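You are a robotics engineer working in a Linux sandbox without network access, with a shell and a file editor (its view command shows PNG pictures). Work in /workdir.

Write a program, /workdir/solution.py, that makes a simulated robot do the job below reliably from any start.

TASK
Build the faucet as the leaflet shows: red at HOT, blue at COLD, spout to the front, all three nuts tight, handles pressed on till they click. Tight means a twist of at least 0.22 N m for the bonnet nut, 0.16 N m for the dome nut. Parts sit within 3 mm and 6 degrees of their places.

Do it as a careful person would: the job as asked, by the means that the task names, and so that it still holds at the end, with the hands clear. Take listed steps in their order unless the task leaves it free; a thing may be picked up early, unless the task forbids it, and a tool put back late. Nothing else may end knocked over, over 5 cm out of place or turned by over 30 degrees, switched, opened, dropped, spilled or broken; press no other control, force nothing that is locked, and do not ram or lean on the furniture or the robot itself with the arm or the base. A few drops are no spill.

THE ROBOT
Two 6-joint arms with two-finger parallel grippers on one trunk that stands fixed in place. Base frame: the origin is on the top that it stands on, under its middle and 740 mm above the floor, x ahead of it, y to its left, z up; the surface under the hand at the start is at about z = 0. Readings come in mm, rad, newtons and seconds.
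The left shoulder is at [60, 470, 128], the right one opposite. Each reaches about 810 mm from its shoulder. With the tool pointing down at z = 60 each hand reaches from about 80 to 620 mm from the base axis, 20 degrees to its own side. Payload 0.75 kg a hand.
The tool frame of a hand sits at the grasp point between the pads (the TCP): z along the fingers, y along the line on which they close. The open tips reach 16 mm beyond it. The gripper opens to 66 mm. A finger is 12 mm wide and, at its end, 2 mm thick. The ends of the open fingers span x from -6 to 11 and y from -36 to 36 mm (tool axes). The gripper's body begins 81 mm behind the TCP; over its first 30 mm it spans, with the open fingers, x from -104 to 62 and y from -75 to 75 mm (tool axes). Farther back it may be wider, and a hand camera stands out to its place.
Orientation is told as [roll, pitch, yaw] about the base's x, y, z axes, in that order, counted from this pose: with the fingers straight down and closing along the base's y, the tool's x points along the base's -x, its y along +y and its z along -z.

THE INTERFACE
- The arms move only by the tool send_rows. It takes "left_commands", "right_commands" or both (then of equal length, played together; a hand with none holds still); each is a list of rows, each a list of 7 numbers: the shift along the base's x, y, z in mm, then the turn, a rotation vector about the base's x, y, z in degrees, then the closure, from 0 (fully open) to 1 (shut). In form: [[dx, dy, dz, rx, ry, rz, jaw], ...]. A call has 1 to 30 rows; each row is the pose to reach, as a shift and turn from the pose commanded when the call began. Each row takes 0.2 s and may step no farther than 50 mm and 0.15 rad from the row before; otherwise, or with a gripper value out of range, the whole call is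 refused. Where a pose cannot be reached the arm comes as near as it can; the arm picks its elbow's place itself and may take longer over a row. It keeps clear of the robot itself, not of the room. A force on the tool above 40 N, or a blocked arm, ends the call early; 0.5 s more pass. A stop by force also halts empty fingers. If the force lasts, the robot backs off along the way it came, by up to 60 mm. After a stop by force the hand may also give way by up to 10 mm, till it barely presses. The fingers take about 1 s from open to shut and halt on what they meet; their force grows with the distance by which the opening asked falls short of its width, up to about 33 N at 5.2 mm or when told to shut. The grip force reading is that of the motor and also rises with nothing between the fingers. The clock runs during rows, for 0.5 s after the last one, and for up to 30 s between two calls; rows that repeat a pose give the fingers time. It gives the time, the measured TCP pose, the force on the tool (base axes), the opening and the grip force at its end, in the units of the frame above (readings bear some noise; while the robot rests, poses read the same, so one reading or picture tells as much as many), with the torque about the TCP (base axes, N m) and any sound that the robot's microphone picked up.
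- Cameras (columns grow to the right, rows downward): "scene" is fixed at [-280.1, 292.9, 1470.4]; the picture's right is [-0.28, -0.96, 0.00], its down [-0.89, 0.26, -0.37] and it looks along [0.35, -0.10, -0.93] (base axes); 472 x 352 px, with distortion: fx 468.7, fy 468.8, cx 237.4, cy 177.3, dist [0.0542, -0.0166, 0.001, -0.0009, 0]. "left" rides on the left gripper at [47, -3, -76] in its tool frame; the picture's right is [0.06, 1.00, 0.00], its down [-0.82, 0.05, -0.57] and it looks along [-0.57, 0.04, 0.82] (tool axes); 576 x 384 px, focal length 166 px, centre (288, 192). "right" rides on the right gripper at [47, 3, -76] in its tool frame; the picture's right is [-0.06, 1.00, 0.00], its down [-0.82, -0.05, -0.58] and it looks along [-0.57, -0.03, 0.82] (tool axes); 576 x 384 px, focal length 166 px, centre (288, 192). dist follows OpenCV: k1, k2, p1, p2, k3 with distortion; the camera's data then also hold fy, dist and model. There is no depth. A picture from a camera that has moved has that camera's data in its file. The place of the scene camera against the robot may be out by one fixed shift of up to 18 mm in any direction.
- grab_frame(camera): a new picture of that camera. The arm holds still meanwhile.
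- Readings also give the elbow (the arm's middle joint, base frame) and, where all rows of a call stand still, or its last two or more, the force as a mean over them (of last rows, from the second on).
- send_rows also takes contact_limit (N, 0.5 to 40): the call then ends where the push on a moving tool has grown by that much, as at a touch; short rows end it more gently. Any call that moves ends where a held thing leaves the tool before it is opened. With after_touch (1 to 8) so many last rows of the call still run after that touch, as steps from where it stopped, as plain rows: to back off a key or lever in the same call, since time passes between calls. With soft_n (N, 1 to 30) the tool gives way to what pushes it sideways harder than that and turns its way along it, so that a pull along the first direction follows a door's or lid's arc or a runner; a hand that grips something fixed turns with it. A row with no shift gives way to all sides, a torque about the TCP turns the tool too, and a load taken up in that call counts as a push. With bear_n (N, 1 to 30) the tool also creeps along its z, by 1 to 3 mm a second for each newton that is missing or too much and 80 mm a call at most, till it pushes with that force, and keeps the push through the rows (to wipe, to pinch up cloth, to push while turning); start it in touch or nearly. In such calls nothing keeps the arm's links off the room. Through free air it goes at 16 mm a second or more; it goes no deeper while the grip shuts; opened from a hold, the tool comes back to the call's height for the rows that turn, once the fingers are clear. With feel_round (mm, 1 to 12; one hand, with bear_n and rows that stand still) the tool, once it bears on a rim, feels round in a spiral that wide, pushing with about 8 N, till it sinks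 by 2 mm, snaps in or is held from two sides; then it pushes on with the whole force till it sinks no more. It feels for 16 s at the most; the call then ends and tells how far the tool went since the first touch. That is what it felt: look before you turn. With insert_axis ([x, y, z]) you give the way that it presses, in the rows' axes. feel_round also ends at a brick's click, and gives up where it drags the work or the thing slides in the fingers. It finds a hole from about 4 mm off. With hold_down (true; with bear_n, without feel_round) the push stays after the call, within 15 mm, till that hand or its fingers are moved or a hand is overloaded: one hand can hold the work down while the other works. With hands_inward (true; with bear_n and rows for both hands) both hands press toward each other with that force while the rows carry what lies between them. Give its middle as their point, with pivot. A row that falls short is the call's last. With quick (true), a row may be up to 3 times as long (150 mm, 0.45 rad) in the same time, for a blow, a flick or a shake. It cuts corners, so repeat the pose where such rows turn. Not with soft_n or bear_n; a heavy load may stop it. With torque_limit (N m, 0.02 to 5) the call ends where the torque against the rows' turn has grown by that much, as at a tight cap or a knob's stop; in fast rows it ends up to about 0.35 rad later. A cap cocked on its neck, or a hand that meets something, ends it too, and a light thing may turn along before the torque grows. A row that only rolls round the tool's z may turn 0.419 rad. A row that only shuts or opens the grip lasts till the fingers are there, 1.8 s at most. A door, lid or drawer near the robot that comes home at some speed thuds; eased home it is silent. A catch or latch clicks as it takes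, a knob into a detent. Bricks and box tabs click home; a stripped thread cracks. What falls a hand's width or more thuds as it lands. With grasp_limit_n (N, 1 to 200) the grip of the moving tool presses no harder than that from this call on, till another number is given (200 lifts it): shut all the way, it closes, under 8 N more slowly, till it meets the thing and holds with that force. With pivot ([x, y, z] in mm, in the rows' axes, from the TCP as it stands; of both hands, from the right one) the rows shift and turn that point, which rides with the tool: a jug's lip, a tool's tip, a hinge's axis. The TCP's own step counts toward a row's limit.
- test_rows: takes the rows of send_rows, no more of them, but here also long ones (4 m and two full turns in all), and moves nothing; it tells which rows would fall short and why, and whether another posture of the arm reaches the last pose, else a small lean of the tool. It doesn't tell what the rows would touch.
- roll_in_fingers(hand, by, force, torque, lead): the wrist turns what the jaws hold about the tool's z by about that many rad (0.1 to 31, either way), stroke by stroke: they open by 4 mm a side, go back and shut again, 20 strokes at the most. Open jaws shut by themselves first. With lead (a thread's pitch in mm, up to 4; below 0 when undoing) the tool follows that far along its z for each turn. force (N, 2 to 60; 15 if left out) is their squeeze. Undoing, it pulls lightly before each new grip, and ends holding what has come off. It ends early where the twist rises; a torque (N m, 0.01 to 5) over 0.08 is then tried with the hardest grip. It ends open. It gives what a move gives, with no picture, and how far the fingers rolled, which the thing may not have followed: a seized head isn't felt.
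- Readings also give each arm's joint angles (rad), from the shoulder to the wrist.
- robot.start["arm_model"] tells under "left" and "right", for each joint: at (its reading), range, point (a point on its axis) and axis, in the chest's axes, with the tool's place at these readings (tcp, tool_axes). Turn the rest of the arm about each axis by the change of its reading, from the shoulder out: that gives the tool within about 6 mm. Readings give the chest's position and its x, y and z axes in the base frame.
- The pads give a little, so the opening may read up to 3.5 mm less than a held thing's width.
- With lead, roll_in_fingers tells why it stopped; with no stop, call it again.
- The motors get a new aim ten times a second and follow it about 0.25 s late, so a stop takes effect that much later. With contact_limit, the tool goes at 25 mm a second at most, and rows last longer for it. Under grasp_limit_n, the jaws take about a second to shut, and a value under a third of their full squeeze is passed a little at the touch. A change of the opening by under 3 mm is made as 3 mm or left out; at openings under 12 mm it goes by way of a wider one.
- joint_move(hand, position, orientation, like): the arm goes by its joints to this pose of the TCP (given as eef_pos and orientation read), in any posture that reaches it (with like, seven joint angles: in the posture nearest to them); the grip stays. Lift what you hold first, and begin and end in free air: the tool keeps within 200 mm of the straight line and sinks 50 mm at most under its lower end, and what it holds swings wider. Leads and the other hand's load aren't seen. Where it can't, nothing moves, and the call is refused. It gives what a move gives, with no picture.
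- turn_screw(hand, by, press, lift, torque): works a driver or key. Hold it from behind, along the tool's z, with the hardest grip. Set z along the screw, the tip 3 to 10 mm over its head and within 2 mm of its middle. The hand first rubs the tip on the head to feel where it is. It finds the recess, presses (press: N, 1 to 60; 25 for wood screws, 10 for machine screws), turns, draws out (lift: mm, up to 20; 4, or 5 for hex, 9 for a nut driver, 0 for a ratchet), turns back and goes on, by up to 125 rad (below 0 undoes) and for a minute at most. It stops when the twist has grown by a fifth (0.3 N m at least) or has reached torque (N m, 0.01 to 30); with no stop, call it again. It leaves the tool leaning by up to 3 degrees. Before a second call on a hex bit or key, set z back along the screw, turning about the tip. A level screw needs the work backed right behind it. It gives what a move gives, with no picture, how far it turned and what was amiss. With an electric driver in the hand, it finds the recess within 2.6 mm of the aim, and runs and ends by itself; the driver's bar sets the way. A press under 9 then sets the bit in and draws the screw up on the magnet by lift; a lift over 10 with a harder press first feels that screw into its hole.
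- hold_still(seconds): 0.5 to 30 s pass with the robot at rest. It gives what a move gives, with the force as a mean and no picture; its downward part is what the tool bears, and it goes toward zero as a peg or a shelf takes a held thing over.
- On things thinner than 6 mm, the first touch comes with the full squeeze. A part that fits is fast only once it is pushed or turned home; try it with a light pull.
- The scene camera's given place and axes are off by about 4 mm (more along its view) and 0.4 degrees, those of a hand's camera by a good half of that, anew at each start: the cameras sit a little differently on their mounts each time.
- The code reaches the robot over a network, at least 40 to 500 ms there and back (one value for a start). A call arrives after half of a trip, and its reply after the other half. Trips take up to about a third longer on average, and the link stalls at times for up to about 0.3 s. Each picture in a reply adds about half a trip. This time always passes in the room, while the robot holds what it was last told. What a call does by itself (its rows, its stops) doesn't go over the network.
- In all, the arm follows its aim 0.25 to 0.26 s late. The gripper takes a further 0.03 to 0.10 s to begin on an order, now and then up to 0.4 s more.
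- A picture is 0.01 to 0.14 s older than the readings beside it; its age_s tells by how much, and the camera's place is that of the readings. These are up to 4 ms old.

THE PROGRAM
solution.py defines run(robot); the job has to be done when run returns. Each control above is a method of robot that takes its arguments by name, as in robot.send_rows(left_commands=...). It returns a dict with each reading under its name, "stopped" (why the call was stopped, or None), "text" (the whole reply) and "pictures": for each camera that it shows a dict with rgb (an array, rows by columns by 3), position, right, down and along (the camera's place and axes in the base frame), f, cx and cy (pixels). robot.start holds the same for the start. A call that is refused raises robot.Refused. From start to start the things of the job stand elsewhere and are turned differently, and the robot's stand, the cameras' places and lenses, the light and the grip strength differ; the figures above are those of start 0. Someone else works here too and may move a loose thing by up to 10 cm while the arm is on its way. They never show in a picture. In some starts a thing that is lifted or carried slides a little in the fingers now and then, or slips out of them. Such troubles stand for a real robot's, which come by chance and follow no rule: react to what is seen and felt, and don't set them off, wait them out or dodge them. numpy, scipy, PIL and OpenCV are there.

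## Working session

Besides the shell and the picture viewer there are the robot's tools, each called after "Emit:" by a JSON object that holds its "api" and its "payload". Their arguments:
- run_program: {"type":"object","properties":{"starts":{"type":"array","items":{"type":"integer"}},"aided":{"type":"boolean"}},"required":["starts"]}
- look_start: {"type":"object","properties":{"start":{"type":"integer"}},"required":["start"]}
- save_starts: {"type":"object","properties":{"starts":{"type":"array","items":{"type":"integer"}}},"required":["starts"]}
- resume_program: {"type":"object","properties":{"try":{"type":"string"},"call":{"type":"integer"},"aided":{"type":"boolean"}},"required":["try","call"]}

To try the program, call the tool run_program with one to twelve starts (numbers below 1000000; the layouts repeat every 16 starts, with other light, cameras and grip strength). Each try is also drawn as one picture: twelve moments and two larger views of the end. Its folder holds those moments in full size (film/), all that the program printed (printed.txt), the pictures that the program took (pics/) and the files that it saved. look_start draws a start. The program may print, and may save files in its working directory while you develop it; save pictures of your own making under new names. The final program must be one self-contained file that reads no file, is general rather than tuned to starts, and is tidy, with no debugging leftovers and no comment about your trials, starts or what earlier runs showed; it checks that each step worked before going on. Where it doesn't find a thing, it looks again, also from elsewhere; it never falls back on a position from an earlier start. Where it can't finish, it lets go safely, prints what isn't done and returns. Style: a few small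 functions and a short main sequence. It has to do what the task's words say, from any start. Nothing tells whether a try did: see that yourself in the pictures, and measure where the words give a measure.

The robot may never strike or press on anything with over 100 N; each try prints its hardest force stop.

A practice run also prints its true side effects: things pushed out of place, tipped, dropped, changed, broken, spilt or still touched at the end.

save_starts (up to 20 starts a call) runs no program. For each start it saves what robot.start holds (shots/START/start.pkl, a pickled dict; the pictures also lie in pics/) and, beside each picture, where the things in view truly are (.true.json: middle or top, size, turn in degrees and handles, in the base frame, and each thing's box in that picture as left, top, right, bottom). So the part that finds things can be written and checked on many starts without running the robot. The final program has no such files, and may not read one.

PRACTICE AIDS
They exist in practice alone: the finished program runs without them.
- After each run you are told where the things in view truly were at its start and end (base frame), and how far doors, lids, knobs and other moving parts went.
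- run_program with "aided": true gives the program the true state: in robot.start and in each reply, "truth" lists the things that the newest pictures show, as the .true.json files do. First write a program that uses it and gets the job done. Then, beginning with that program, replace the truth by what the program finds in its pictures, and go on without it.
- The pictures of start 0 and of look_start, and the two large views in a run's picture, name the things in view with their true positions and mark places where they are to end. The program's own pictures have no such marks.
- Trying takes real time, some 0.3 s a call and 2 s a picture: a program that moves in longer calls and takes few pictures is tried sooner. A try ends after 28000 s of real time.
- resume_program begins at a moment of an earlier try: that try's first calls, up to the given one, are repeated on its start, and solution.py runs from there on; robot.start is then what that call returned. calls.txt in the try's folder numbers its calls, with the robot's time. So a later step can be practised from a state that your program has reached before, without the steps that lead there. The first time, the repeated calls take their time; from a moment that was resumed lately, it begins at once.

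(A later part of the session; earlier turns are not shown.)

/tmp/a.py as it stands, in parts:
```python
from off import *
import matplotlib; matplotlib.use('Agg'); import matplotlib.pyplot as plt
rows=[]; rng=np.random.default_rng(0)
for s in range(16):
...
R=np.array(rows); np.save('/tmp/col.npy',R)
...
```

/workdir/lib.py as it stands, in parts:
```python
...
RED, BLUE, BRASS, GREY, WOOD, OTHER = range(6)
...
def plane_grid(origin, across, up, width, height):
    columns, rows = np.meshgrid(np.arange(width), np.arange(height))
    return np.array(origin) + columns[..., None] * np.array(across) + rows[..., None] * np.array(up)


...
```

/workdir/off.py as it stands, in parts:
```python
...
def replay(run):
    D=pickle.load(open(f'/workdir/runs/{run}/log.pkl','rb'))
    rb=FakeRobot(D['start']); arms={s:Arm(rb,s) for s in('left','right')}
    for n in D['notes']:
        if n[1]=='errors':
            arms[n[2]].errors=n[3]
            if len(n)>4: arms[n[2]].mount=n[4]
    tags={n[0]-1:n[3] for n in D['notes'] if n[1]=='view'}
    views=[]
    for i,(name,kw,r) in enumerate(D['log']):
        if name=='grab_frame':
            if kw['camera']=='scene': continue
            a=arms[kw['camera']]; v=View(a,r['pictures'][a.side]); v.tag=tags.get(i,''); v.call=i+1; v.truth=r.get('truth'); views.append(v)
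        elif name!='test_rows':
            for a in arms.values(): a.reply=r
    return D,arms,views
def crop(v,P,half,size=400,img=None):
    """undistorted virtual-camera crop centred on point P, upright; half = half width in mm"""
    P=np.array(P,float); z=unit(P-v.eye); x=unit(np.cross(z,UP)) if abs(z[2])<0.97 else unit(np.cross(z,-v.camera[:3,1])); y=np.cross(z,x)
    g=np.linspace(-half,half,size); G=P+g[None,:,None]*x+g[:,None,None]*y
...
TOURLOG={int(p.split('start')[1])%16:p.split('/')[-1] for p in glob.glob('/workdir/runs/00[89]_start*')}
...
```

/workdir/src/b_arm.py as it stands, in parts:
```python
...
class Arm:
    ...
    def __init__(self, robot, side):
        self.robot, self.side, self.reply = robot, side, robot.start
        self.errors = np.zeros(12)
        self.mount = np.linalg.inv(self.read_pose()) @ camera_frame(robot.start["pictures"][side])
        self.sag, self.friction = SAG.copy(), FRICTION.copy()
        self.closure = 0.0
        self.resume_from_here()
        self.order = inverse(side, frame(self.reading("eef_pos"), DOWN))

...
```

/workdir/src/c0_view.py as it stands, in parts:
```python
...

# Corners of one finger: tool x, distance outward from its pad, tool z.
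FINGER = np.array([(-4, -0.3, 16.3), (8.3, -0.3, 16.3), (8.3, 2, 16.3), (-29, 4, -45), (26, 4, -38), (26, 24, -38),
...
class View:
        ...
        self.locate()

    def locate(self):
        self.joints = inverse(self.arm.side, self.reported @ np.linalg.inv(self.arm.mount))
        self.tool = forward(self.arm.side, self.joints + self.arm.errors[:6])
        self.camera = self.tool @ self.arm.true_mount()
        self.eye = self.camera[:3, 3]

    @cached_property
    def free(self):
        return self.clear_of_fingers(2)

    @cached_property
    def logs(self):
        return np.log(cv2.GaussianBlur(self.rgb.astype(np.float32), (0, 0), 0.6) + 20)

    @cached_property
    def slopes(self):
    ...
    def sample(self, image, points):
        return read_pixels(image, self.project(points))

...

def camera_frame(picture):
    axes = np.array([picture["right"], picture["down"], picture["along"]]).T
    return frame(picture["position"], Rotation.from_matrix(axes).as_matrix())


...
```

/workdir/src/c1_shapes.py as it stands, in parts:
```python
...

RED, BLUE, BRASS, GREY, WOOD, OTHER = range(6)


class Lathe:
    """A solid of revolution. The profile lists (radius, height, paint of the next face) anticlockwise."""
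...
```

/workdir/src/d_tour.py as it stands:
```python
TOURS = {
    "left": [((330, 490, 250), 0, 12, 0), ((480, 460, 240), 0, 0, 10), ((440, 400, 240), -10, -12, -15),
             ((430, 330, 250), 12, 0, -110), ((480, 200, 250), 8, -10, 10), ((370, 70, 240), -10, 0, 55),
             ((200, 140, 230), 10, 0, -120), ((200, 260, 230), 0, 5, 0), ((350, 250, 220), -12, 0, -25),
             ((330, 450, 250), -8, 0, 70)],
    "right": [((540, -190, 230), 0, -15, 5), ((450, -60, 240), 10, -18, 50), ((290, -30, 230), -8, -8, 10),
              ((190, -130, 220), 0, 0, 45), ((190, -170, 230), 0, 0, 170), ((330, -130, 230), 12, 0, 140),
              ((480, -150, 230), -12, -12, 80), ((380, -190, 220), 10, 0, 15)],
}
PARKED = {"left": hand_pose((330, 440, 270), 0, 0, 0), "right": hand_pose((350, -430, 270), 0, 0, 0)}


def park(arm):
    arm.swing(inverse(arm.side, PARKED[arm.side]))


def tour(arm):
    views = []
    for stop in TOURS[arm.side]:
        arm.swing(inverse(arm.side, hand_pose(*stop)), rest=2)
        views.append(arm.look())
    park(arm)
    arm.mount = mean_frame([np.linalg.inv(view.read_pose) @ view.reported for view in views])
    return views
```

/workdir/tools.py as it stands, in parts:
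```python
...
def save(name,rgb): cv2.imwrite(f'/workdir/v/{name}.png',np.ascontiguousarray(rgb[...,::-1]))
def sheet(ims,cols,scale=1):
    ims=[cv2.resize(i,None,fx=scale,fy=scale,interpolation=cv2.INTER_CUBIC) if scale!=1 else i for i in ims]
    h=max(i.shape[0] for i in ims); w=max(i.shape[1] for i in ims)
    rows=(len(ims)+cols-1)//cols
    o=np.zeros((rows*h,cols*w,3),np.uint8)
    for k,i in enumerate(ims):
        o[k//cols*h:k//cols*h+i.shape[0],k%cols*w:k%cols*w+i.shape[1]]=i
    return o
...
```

View /workdir/v/a.png

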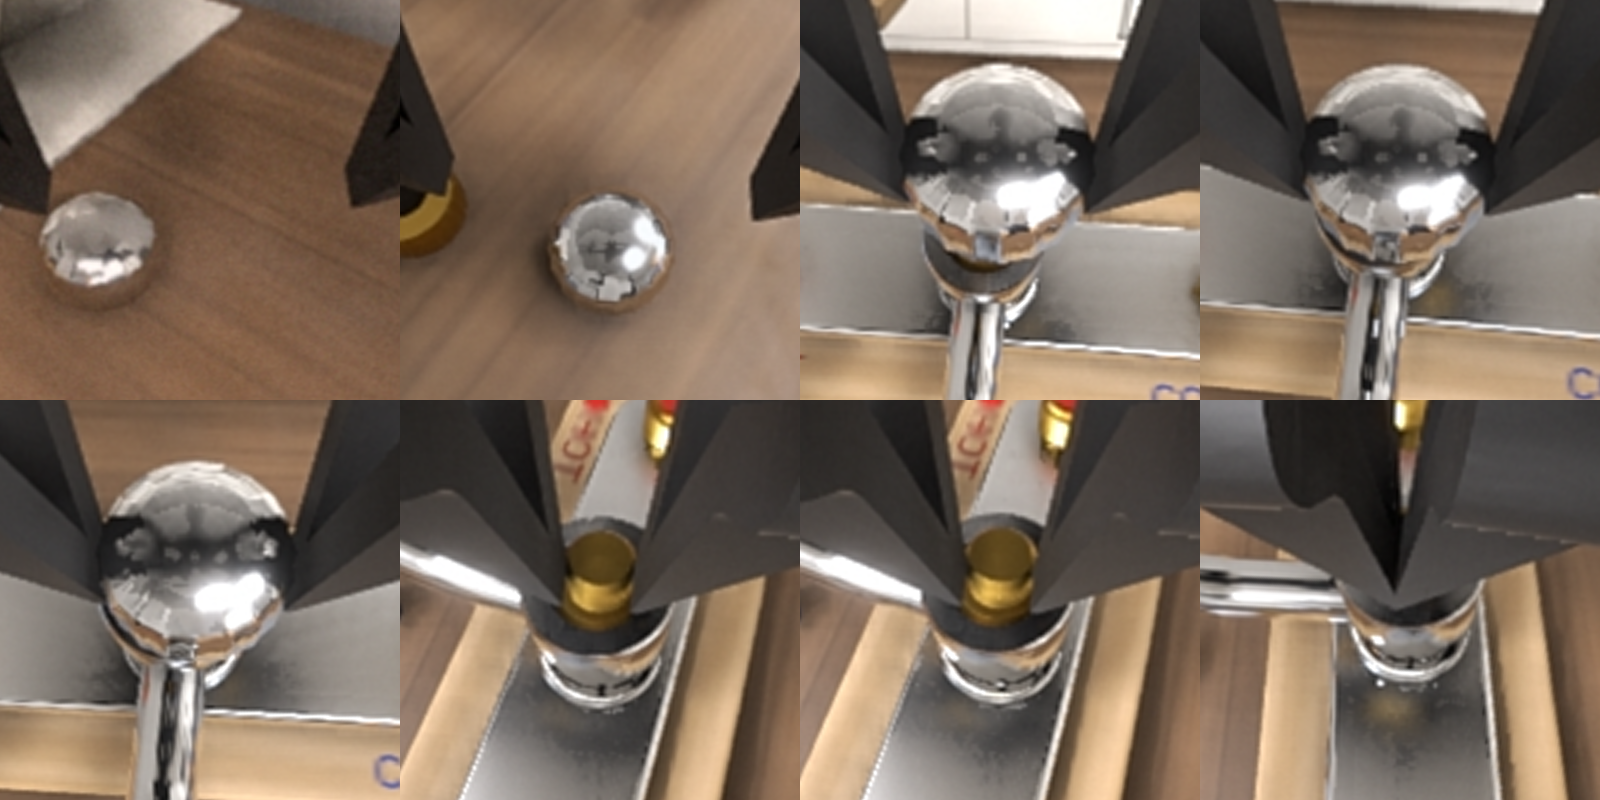

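```bash
cd /workdir; python - <<'E'
s=open('/tmp/a.py').read()
s=s.replace("import matplotlib; matplotlib.use('Agg'); import matplotlib.pyplot as plt\n","")
s=s[:s.index("fig,ax")]+'''
ims=[np.full((560,560,3),255,np.uint8) for _ in range(3)]
for im in ims:
    for t in np.arange(-1.25,1.3,0.25): p=int(280+t*200); c=(0,0,0) if t==0 else (215,215,215); cv2.line(im,(p,0),(p,559),c); cv2.line(im,(0,p),(559,p),c)
for k,c in ((GREY,(130,130,130)),(RED,(255,0,0)),(BLUE,(0,0,255)),(BRASS,(230,190,0)),(6,(120,50,10)),(WOOD,(0,170,0))):
    r=R[R[:,0]==k]; r=r[rng.choice(len(r),3000)]
    for im,(x,y) in zip(ims,((r[:,1]-r[:,2],r[:,3]-r[:,2]),(r[:,1]-r[:,2],r[:,2]),(r[:,3]-r[:,2],r[:,2]))):
        im[np.clip(280-y*200,0,559).astype(int),np.clip(280+x*200,0,559).astype(int)]=c
save('a',sheet(ims,3))
'''
open('/tmp/a.py','w').write(s)
E
./py /tmp/a.py
```

```text
0 0.26±0.02 -0.25±0.02 4.74±0.07 | 0.28±0.01 -0.28±0.01 4.70±0.06
1 0.21±0.02 -0.17±0.03 4.84±0.10 | 0.22±0.01 -0.22±0.01 4.70±0.07
2 0.29±0.02 -0.28±0.02 4.86±0.07 | 0.27±0.01 -0.27±0.02 4.67±0.06
3 0.17±0.02 -0.17±0.03 4.68±0.14 | 0.17±0.01 -0.19±0.01 4.53±0.06
4 0.22±0.02 -0.22±0.03 4.79±0.10 | 0.26±0.01 -0.27±0.01 4.76±0.07
5 0.23±0.03 -0.14±0.04 4.88±0.10 | 0.19±0.01 -0.15±0.01 4.86±0.07
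6 0.23±0.03 -0.23±0.04 4.89±0.18 | 0.25±0.01 -0.26±0.01 4.81±0.04
7 0.21±0.03 -0.16±0.04 4.95±0.08 | 0.24±0.01 -0.21±0.01 4.82±0.10
8 0.22±0.03 -0.22±0.04 4.78±0.16 | 0.25±0.00 -0.24±0.01 4.64±0.07
9 0.19±0.02 -0.19±0.03 4.78±0.19 | 0.18±0.01 -0.21±0.01 4.74±0.06
10 0.22±0.02 -0.26±0.03 4.91±0.05 | 0.23±0.01 -0.26±0.01 4.80±0.05
11 0.20±0.02 -0.19±0.03 4.83±0.10 | 0.20±0.00 -0.22±0.01 4.71±0.08
12 0.20±0.03 -0.17±0.03 4.96±0.13 | 0.24±0.01 -0.23±0.01 4.85±0.07
13 0.20±0.02 -0.19±0.03 4.77±0.11 | 0.17±0.01 -0.17±0.01 4.57±0.05
14 0.27±0.02 -0.24±0.03 4.84±0.08 | 0.22±0.01 -0.22±0.01 4.58±0.07
15 0.24±0.02 -0.22±0.03 4.90±0.08 | 0.27±0.01 -0.23±0.01 4.75±0.03
```

View /workdir/v/a.png

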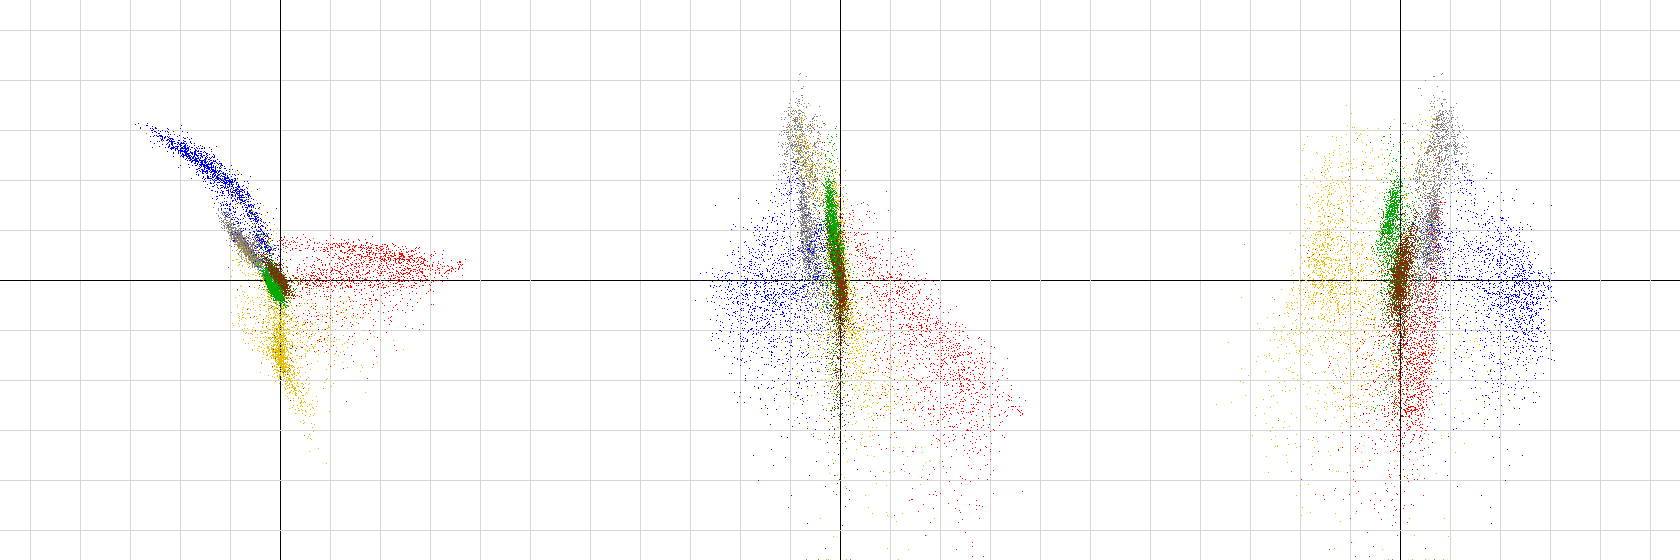

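```bash
cd /workdir; python - <<'E'
p='/workdir/src/c0_view.py'
s=open(p).read()
s=s.replace('''    @cached_property
    def slopes(self):''','''    def tints(self):
        return self.logs[..., ::2] - self.logs[..., 1:2]

    @cached_property
    def paints(self):
        """How much each pixel looks like each paint, judged against the table's colour."""
        a, b = np.moveaxis(cv2.GaussianBlur(self.tints(), (0, 0), 0.5) - self.arm.table_tint, 2, 0)
        red, blue, brass = ramp(np.minimum(a, a + b), 0.1, 0.22), ramp(b, 0.29, 0.39), ramp(-a - b, 0.14, 0.22)
        plain = (1 - red) * (1 - blue) * (1 - brass)
        grey = plain * ramp(b - a, 0.16, 0.26)
        wood = (plain - grey) * ramp(-a - b, 0.025, 0.055)
        return np.dstack([red, blue, brass, grey, wood, plain - grey - wood]).astype(np.float32)

    @cached_property
    def slopes(self):''')
s=s.replace('''def camera_frame(picture):''','''def ramp(x, low, high):
    return np.clip((x - low) / (high - low), 0, 1)


def camera_frame(picture):''')
s=s.replace('''# Corners of one finger''','''RED, BLUE, BRASS, GREY, WOOD, TABLE, OTHER = range(7)
# Corners of one finger''')
open(p,'w').write(s)
p='/workdir/src/c1_shapes.py'
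s=open(p).read()
s=s.replace("RED, BLUE, BRASS, GREY, WOOD, OTHER = range(6)\n\n\n","")
open(p,'w').write(s)
p='/workdir/src/b_arm.py'
s=open(p).read()
s=s.replace("        self.closure = 0.0\n","        self.closure, self.table_tint = 0.0, None\n")
open(p,'w').write(s)
p='/workdir/src/d_tour.py'
s=open(p).read()
s=s.replace('''    return views
''','''    arm.table_tint = table_tint(views)
    return views


def table_tint(views):
    grid = plane_grid([120, 300, 0], [0, -10, 0], [10, 0, 0], 50, 38).reshape(-1, 3)
    tints = np.concatenate([view.sample(view.tints(), grid[view.sample(view.free, grid) > 0]) for view in views])
    tint = np.median(tints, axis=0)
    for _ in range(4):
        tint = np.median(tints[np.linalg.norm(tints - tint, axis=1) < 0.06], axis=0)
    return tint
''')
open(p,'w').write(s)
p='/workdir/off.py'
s=open(p).read()
s=s.replace("    return D,arms,views\n","""    for a in arms.values():
        vs=[v for v in views if v.arm is a][:len(TOURS[a.side])]
        if vs: a.table_tint=table_tint(vs)
    return D,arms,views
""")
s+='''COLS=np.array([(255,0,0),(0,0,255),(255,210,0),(170,170,170),(0,170,0),(70,30,0)],np.float32)
def paintim(p): return np.clip(p@COLS,0,255).astype(np.uint8)
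'''
open(p,'w').write(s)
E
./build.sh rec.py exp.py; cat > /tmp/a.py <<'E'
from off import *
ims=[]
for s in (0,2,6,13):
    D,arms,views=replay(TOURLOG[s])
    G=plane_grid([700,750,0],[0,-2.2,0],[-2.2,0,0],520,340)
    for z in (0,22):
        P=np.array([v.sample(v.paints,G+[0,0,z]) for v in views]); W=np.array([(v.sample(v.free,G+[0,0,z])>0)*(200/np.linalg.norm(G-v.eye,axis=-1))**3 for v in views])
        M=(P*W[...,None]).sum(0)/(W.sum(0)[...,None]+1e-6)
        ims.append(paintim(M))
    tb=np.max(P0:=np.array([cv2.GaussianBlur(v.sample(v.paints[...,5]*v.free,G),(0,0),1.5)*(np.linalg.norm(G-v.eye,axis=-1)<550) for v in views]),0)
    ims.append(np.dstack([(tb*255).astype(np.uint8)]*3))
save('a',sheet(ims,3))
E
./py /tmp/a.py
```

```text
(no output)
```

View /workdir/v/a.png

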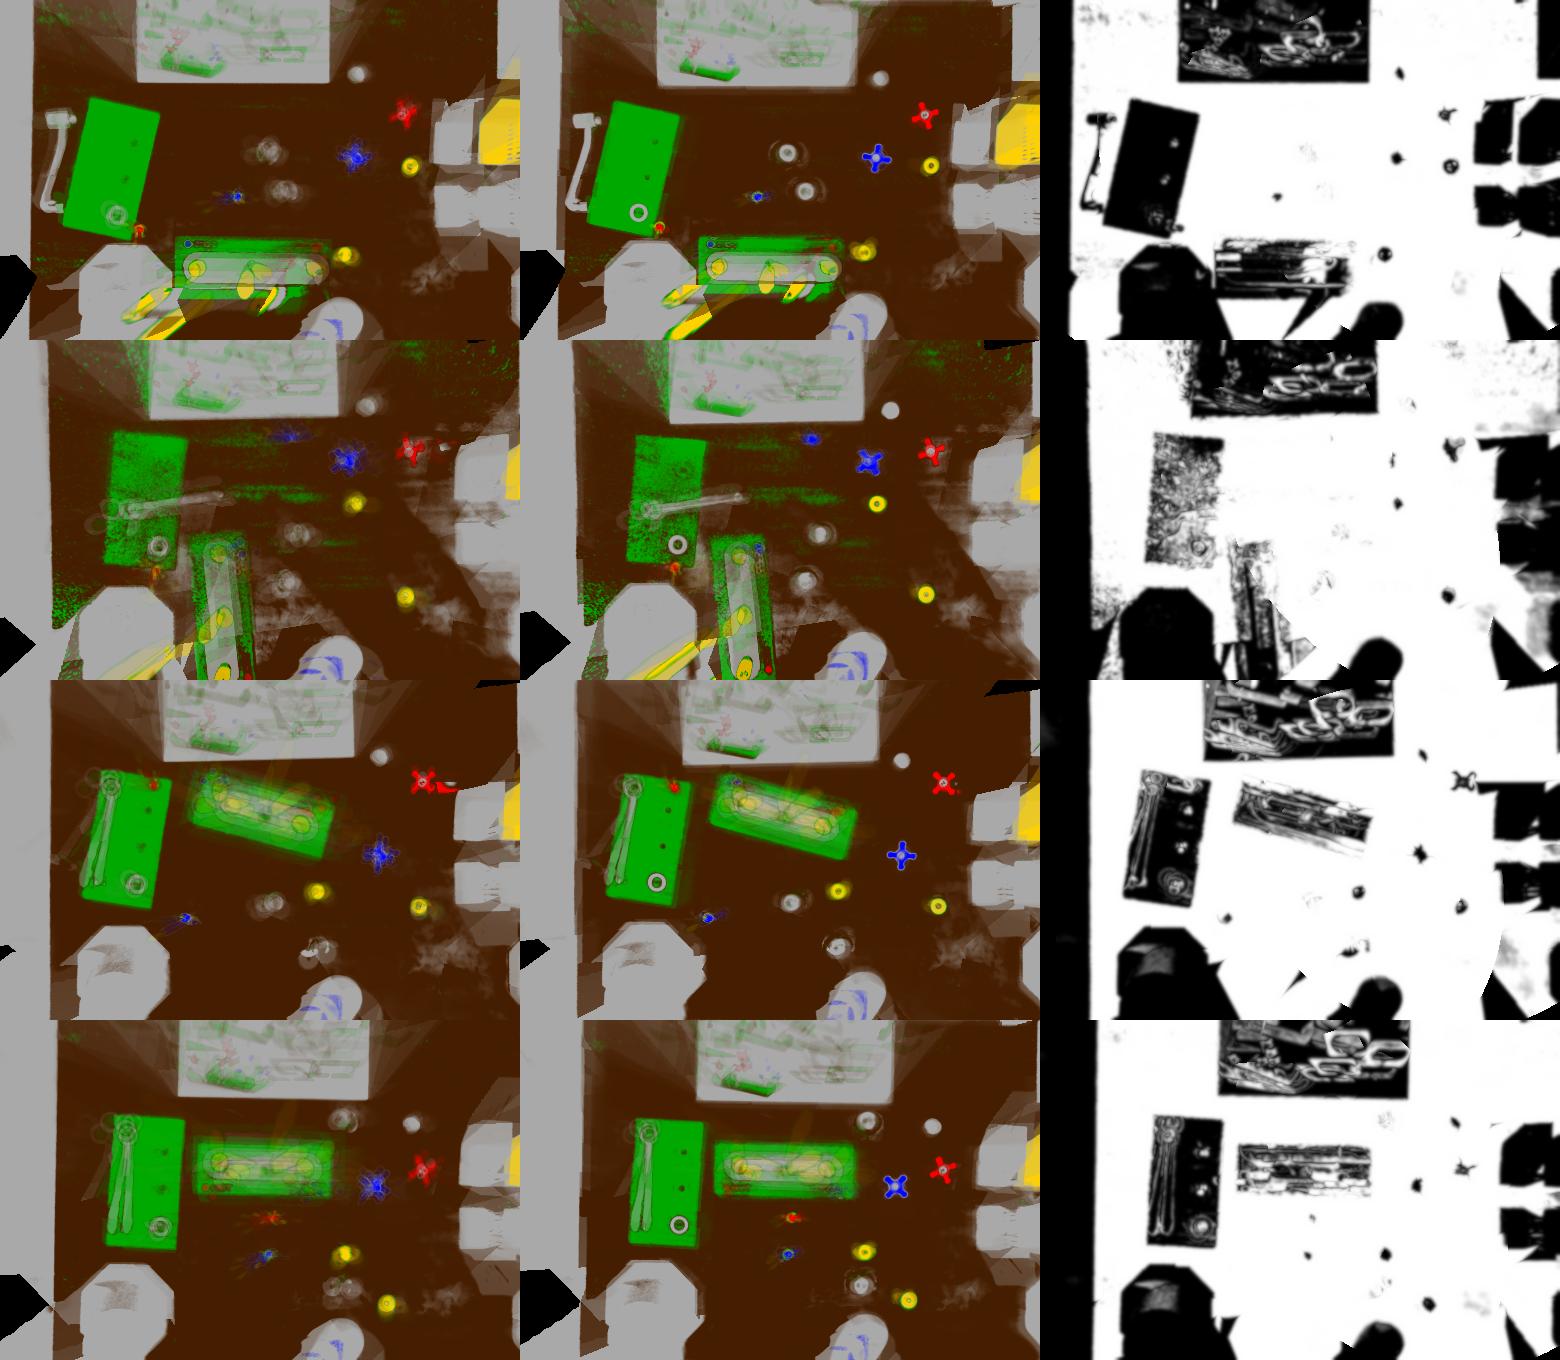

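```bash
cd /workdir && ls && wc -l src/*.py && cat build.sh
```

```text
ba.py
ba9.pkl
build.sh
dev.py
e1.py
exp.py
fit9.pkl
fitk.py
fr.py
kin.py
lib.py
m1.py
off.py
pics
pr.sh
py
rec.py
runs
sfm.py
sfm5.pkl
sfm5.txt
sfm9.pkl
shots
solution.py
src
start0
tools.py
v
  113 src/a_geometry.py
  141 src/b_arm.py
   85 src/c0_view.py
  138 src/c1_shapes.py
   51 src/c2_models.py
   74 src/c3_calib.py
  110 src/c4_fit.py
   36 src/d_tour.py
  748 total
#!/bin/bash
# ./build.sh [extra files]: lib.py = sources, solution.py = sources + extras
cd /workdir; cat src/*.py > lib.py; cat lib.py "$@" > solution.py
```

```bash
cd /workdir && cat src/a_geometry.py src/b_arm.py
```

```text
"""Builds the kitchen faucet of the leaflet with two arms and their hand cameras.

Lengths are in mm, angles in rad, poses are 4 x 4 matrices in the robot's base frame.
"""
import itertools
from dataclasses import dataclass, field
from functools import cached_property

import cv2
import numpy as np
from scipy.optimize import least_squares
from scipy.spatial.transform import Rotation

UP = np.array([0.0, 0.0, 1.0])
DOWN = np.diag([-1.0, 1.0, -1.0])


class Trouble(Exception):
    """A step did not work as planned."""


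# ---------------------------------------------------------------- geometry

def frame(at=(0, 0, 0), axes=None):
    pose = np.eye(4)
    pose[:3, 3] = at
    if axes is not None:
        pose[:3, :3] = axes
    return pose


def turn(vector):
    return cv2.Rodrigues(np.array(vector, float))[0]


def turn_vector(axes):
    return Rotation.from_matrix(axes).as_rotvec()


def turn_y(angle):
    c, s = np.cos(angle), np.sin(angle)
    return np.array([[c, 0, s], [0, 1, 0], [-s, 0, c]])


def turn_z(angle):
    c, s = np.cos(angle), np.sin(angle)
    return np.array([[c, -s, 0], [s, c, 0], [0, 0, 1]])


def mean_frame(poses):
    poses = np.array(poses)
    return frame(poses[:, :3, 3].mean(0), Rotation.from_matrix(poses[:, :3, :3]).mean().as_matrix())


def apply(pose, points):
    return np.asarray(points, float) @ pose[:3, :3].T + pose[:3, 3]


def shifted(pose, by):
    return frame(by) @ pose


def unit(v):
    return v / np.maximum(np.linalg.norm(v, axis=-1, keepdims=True), 1e-9)


def wrap(angle, period=2 * np.pi):
    return (angle + period / 2) % period - period / 2


def heading(v):
    return np.arctan2(v[1], v[0])


def hand_pose(at, roll, pitch, yaw):
    """Tool pose from angles in degrees, counted from fingers straight down."""
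    return frame(at, Rotation.from_euler("xyz", [roll, pitch, yaw], degrees=True).as_matrix() @ DOWN)


# -------------------------------------------------------------- kinematics

SHOULDERS = {"left": np.array([60.0, 470.0, 128.0]), "right": np.array([60.0, -470.0, 128.0])}
UPPER_ARM = np.array([59.55, 0.0, 300.0])
FOREARM, HAND_LENGTH = 300.0, 199.75
JOINT_LOW = np.array([-2.9, -1.7, 0.3, -2.9, 0.2, -2.93])
JOINT_HIGH = np.array([2.9, 1.17, 3.02, 2.9, 2.12, 2.93])


def forward(side, q):
    axes = turn_z(q[0]) @ turn_y(q[1])
    elbow = SHOULDERS[side] + axes @ UPPER_ARM
    axes = axes @ turn_y(q[2])
    wrist = elbow + FOREARM * axes[:, 2]
    axes = axes @ turn_z(q[3]) @ turn_y(q[4]) @ turn_z(q[5])
    return frame(wrist + HAND_LENGTH * axes[:, 2], axes)


def inverse(side, pose):
    """Joint angles for a tool pose, elbow up; a pose out of reach gives the stretched arm."""
    wrist = pose[:3, 3] - HAND_LENGTH * pose[:3, 2] - SHOULDERS[side]
    upper, bend = np.linalg.norm(UPPER_ARM), np.arctan2(UPPER_ARM[0], UPPER_ARM[2])
    span = min(np.linalg.norm(wrist), upper + FOREARM - 1e-6)
    inner = np.arccos((upper ** 2 + span ** 2 - FOREARM ** 2) / (2 * upper * span))
    knee = np.arccos((upper ** 2 + FOREARM ** 2 - span ** 2) / (2 * upper * FOREARM))
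    q = [heading(wrist), np.arctan2(np.hypot(*wrist[:2]), wrist[2]) - inner - bend, np.pi - knee + bend]
    rest = (turn_z(q[0]) @ turn_y(q[1] + q[2])).T @ pose[:3, :3]
    return np.array(q + [heading(rest[:, 2]), np.arccos(np.clip(rest[2, 2], -1, 1)), np.arctan2(rest[2, 1], -rest[2, 0])])


def within_limits(q):
    return bool(np.all(q > JOINT_LOW) and np.all(q < JOINT_HIGH))


# --------------------------------------------------------------------- arm

OPEN = 66.0
SAG = np.array([0.0, 11.0, 1.0, 0.0, 10.0, 0.0]) * 1e-3
FRICTION = np.array([2.5, 11.0, 5.0, 2.5, 2.8, 3.0]) * 1e-3
DEADBAND = np.array([1.2, 2.5, 2.0, 3.0, 3.0, 5.0]) * 1e-3


class Arm:
    """One arm, moved in true poses: it allows for its joints' zero errors, sag and friction."""

    def __init__(self, robot, side):
        self.robot, self.side, self.reply = robot, side, robot.start
        self.errors = np.zeros(12)
        self.mount = np.linalg.inv(self.read_pose()) @ camera_frame(robot.start["pictures"][side])
        self.sag, self.friction = SAG.copy(), FRICTION.copy()
        self.closure, self.table_tint = 0.0, None
        self.resume_from_here()
        self.order = inverse(side, frame(self.reading("eef_pos"), DOWN))

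    def reading(self, name):
        return self.reply[f"{self.side}_{name}"]

    def read_pose(self):
        return hand_pose(self.reading("eef_pos"), *np.degrees(self.reading("orientation")))

    def true_mount(self):
        return frame(self.errors[6:9]) @ self.mount @ frame(axes=turn(self.errors[9:]))

    @property
    def gap(self):
        return self.reading("finger_gap")

    @property
    def joints(self):
        return self.measured + self.errors[:6]

    @property
    def pose(self):
        return forward(self.side, self.joints)

    @property
    def planned(self):
        return self.aim + self.errors[:6]

    @property
    def goal(self):
        return forward(self.side, self.planned)

    def look(self):
        view = View(self, self.robot.grab_frame(camera=self.side)["pictures"][self.side])
        self.measured = view.joints
        return view

    def resume_from_here(self):
        self.measured = self.aim = self.order = inverse(self.side, self.read_pose())
        self.way = np.zeros(6)

    def send(self, orders, **options):
        """Plays joint orders as rows. Returns why the robot stopped, or None."""
        start = forward(self.side, self.order)
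        poses = [forward(self.side, order) for order in orders]
        rows = [[*(pose[:3, 3] - start[:3, 3]), *np.degrees(turn_vector(pose[:3, :3] @ start[:3, :3].T)), self.closure]
                for pose in poses]
        self.reply = self.robot.send_rows(**{f"{self.side}_commands": rows}, **options)
        self.order, self.measured = orders[-1], inverse(self.side, self.read_pose())
        if self.reply["stopped"]:
            self.resume_from_here()
        return self.reply["stopped"]

    def follow(self, path, rest=1, firm=True, **options):
        """Runs through true joint vectors. A firm arm leads each moving joint by its friction."""
        orders, reached = [self.order], self.measured
        for q in path:
            self.aim = q - self.errors[:6]
            moving = (np.abs(self.aim - reached) > DEADBAND) | (not firm)
            self.way = np.where(moving, np.sign(self.aim - reached) * firm, self.way)
            reached = np.where(moving, self.aim, reached)
            order = np.where(moving, self.aim - self.sag + self.way * self.friction, orders[-1])
            count = int(rows_between(forward(self.side, orders[-1]), forward(self.side, order)) / 1.35) + 1
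            orders += list(np.linspace(orders[-1], order, count + 1)[1:])
        orders = orders[1:] + orders[-1:] * rest
        while orders:
            start, count = forward(self.side, self.order), 1
            while count < min(30, len(orders)) and angle_between(forward(self.side, orders[count]), start) < 2.9:
                count += 1
            stop = self.send(orders[:count], **options)
            if stop:
                return stop
            orders = orders[count:]
        return None

    def swing(self, q, **options):
        """Goes to a posture by turning all joints evenly."""
        return self.follow(joint_path(self.side, self.planned, q), **options)

    def slide(self, pose, step=25.0, **options):
        """Goes to a pose along a straight line."""
        return self.follow(straight_path(self.side, self.goal, pose, step), **options)

    def learn(self):
        """Takes the joints' present lag, in free air, as a lesson on their sag and friction."""
        surprise = (self.measured - self.order - self.sag + self.way * self.friction) * np.abs(self.way)
        self.sag = self.sag + 0.4 * surprise
        self.friction = np.clip(self.friction - 0.12 * surprise * self.way, 0.5 * FRICTION, 2 * FRICTION)

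    def settle(self, tolerance=0.9, rounds=5):
        """Nudges the joints until the tool rests where it was sent."""
        for _ in range(rounds):
            self.learn()
            miss = self.goal[:3, 3] - self.pose[:3, 3]
            if np.linalg.norm(miss * [1, 1, 0.4]) < tolerance:
                break
            self.follow([self.planned])

    def set_gap(self, gap, **options):
        self.closure = float(np.clip(1 - gap / OPEN, 0, 1))
        self.send([self.order] * 2, **options)


def angle_between(a, b):
    return np.linalg.norm(turn_vector(a[:3, :3] @ b[:3, :3].T))


def rows_between(a, b):
    return max(np.linalg.norm(a[:3, 3] - b[:3, 3]) / 35, angle_between(a, b) / 0.105)


def joint_path(side, start, end):
    """Postures from start to end, close enough together to be rows."""
    poses = [forward(side, q) for q in np.linspace(start, end, 9)]
    return list(np.linspace(start, end, int(8 * max(map(rows_between, poses, poses[1:]))) + 2)[1:])


def straight_path(side, start, end, step):
    shift, spin = end[:3, 3] - start[:3, 3], turn_vector(end[:3, :3] @ start[:3, :3].T)
    count = int(max(np.linalg.norm(shift) / step, np.linalg.norm(spin) / 0.1)) + 1
    return [inverse(side, frame(start[:3, 3] + t * shift, turn(t * spin) @ start[:3, :3]))
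            for t in np.arange(1, count + 1) / count]
```

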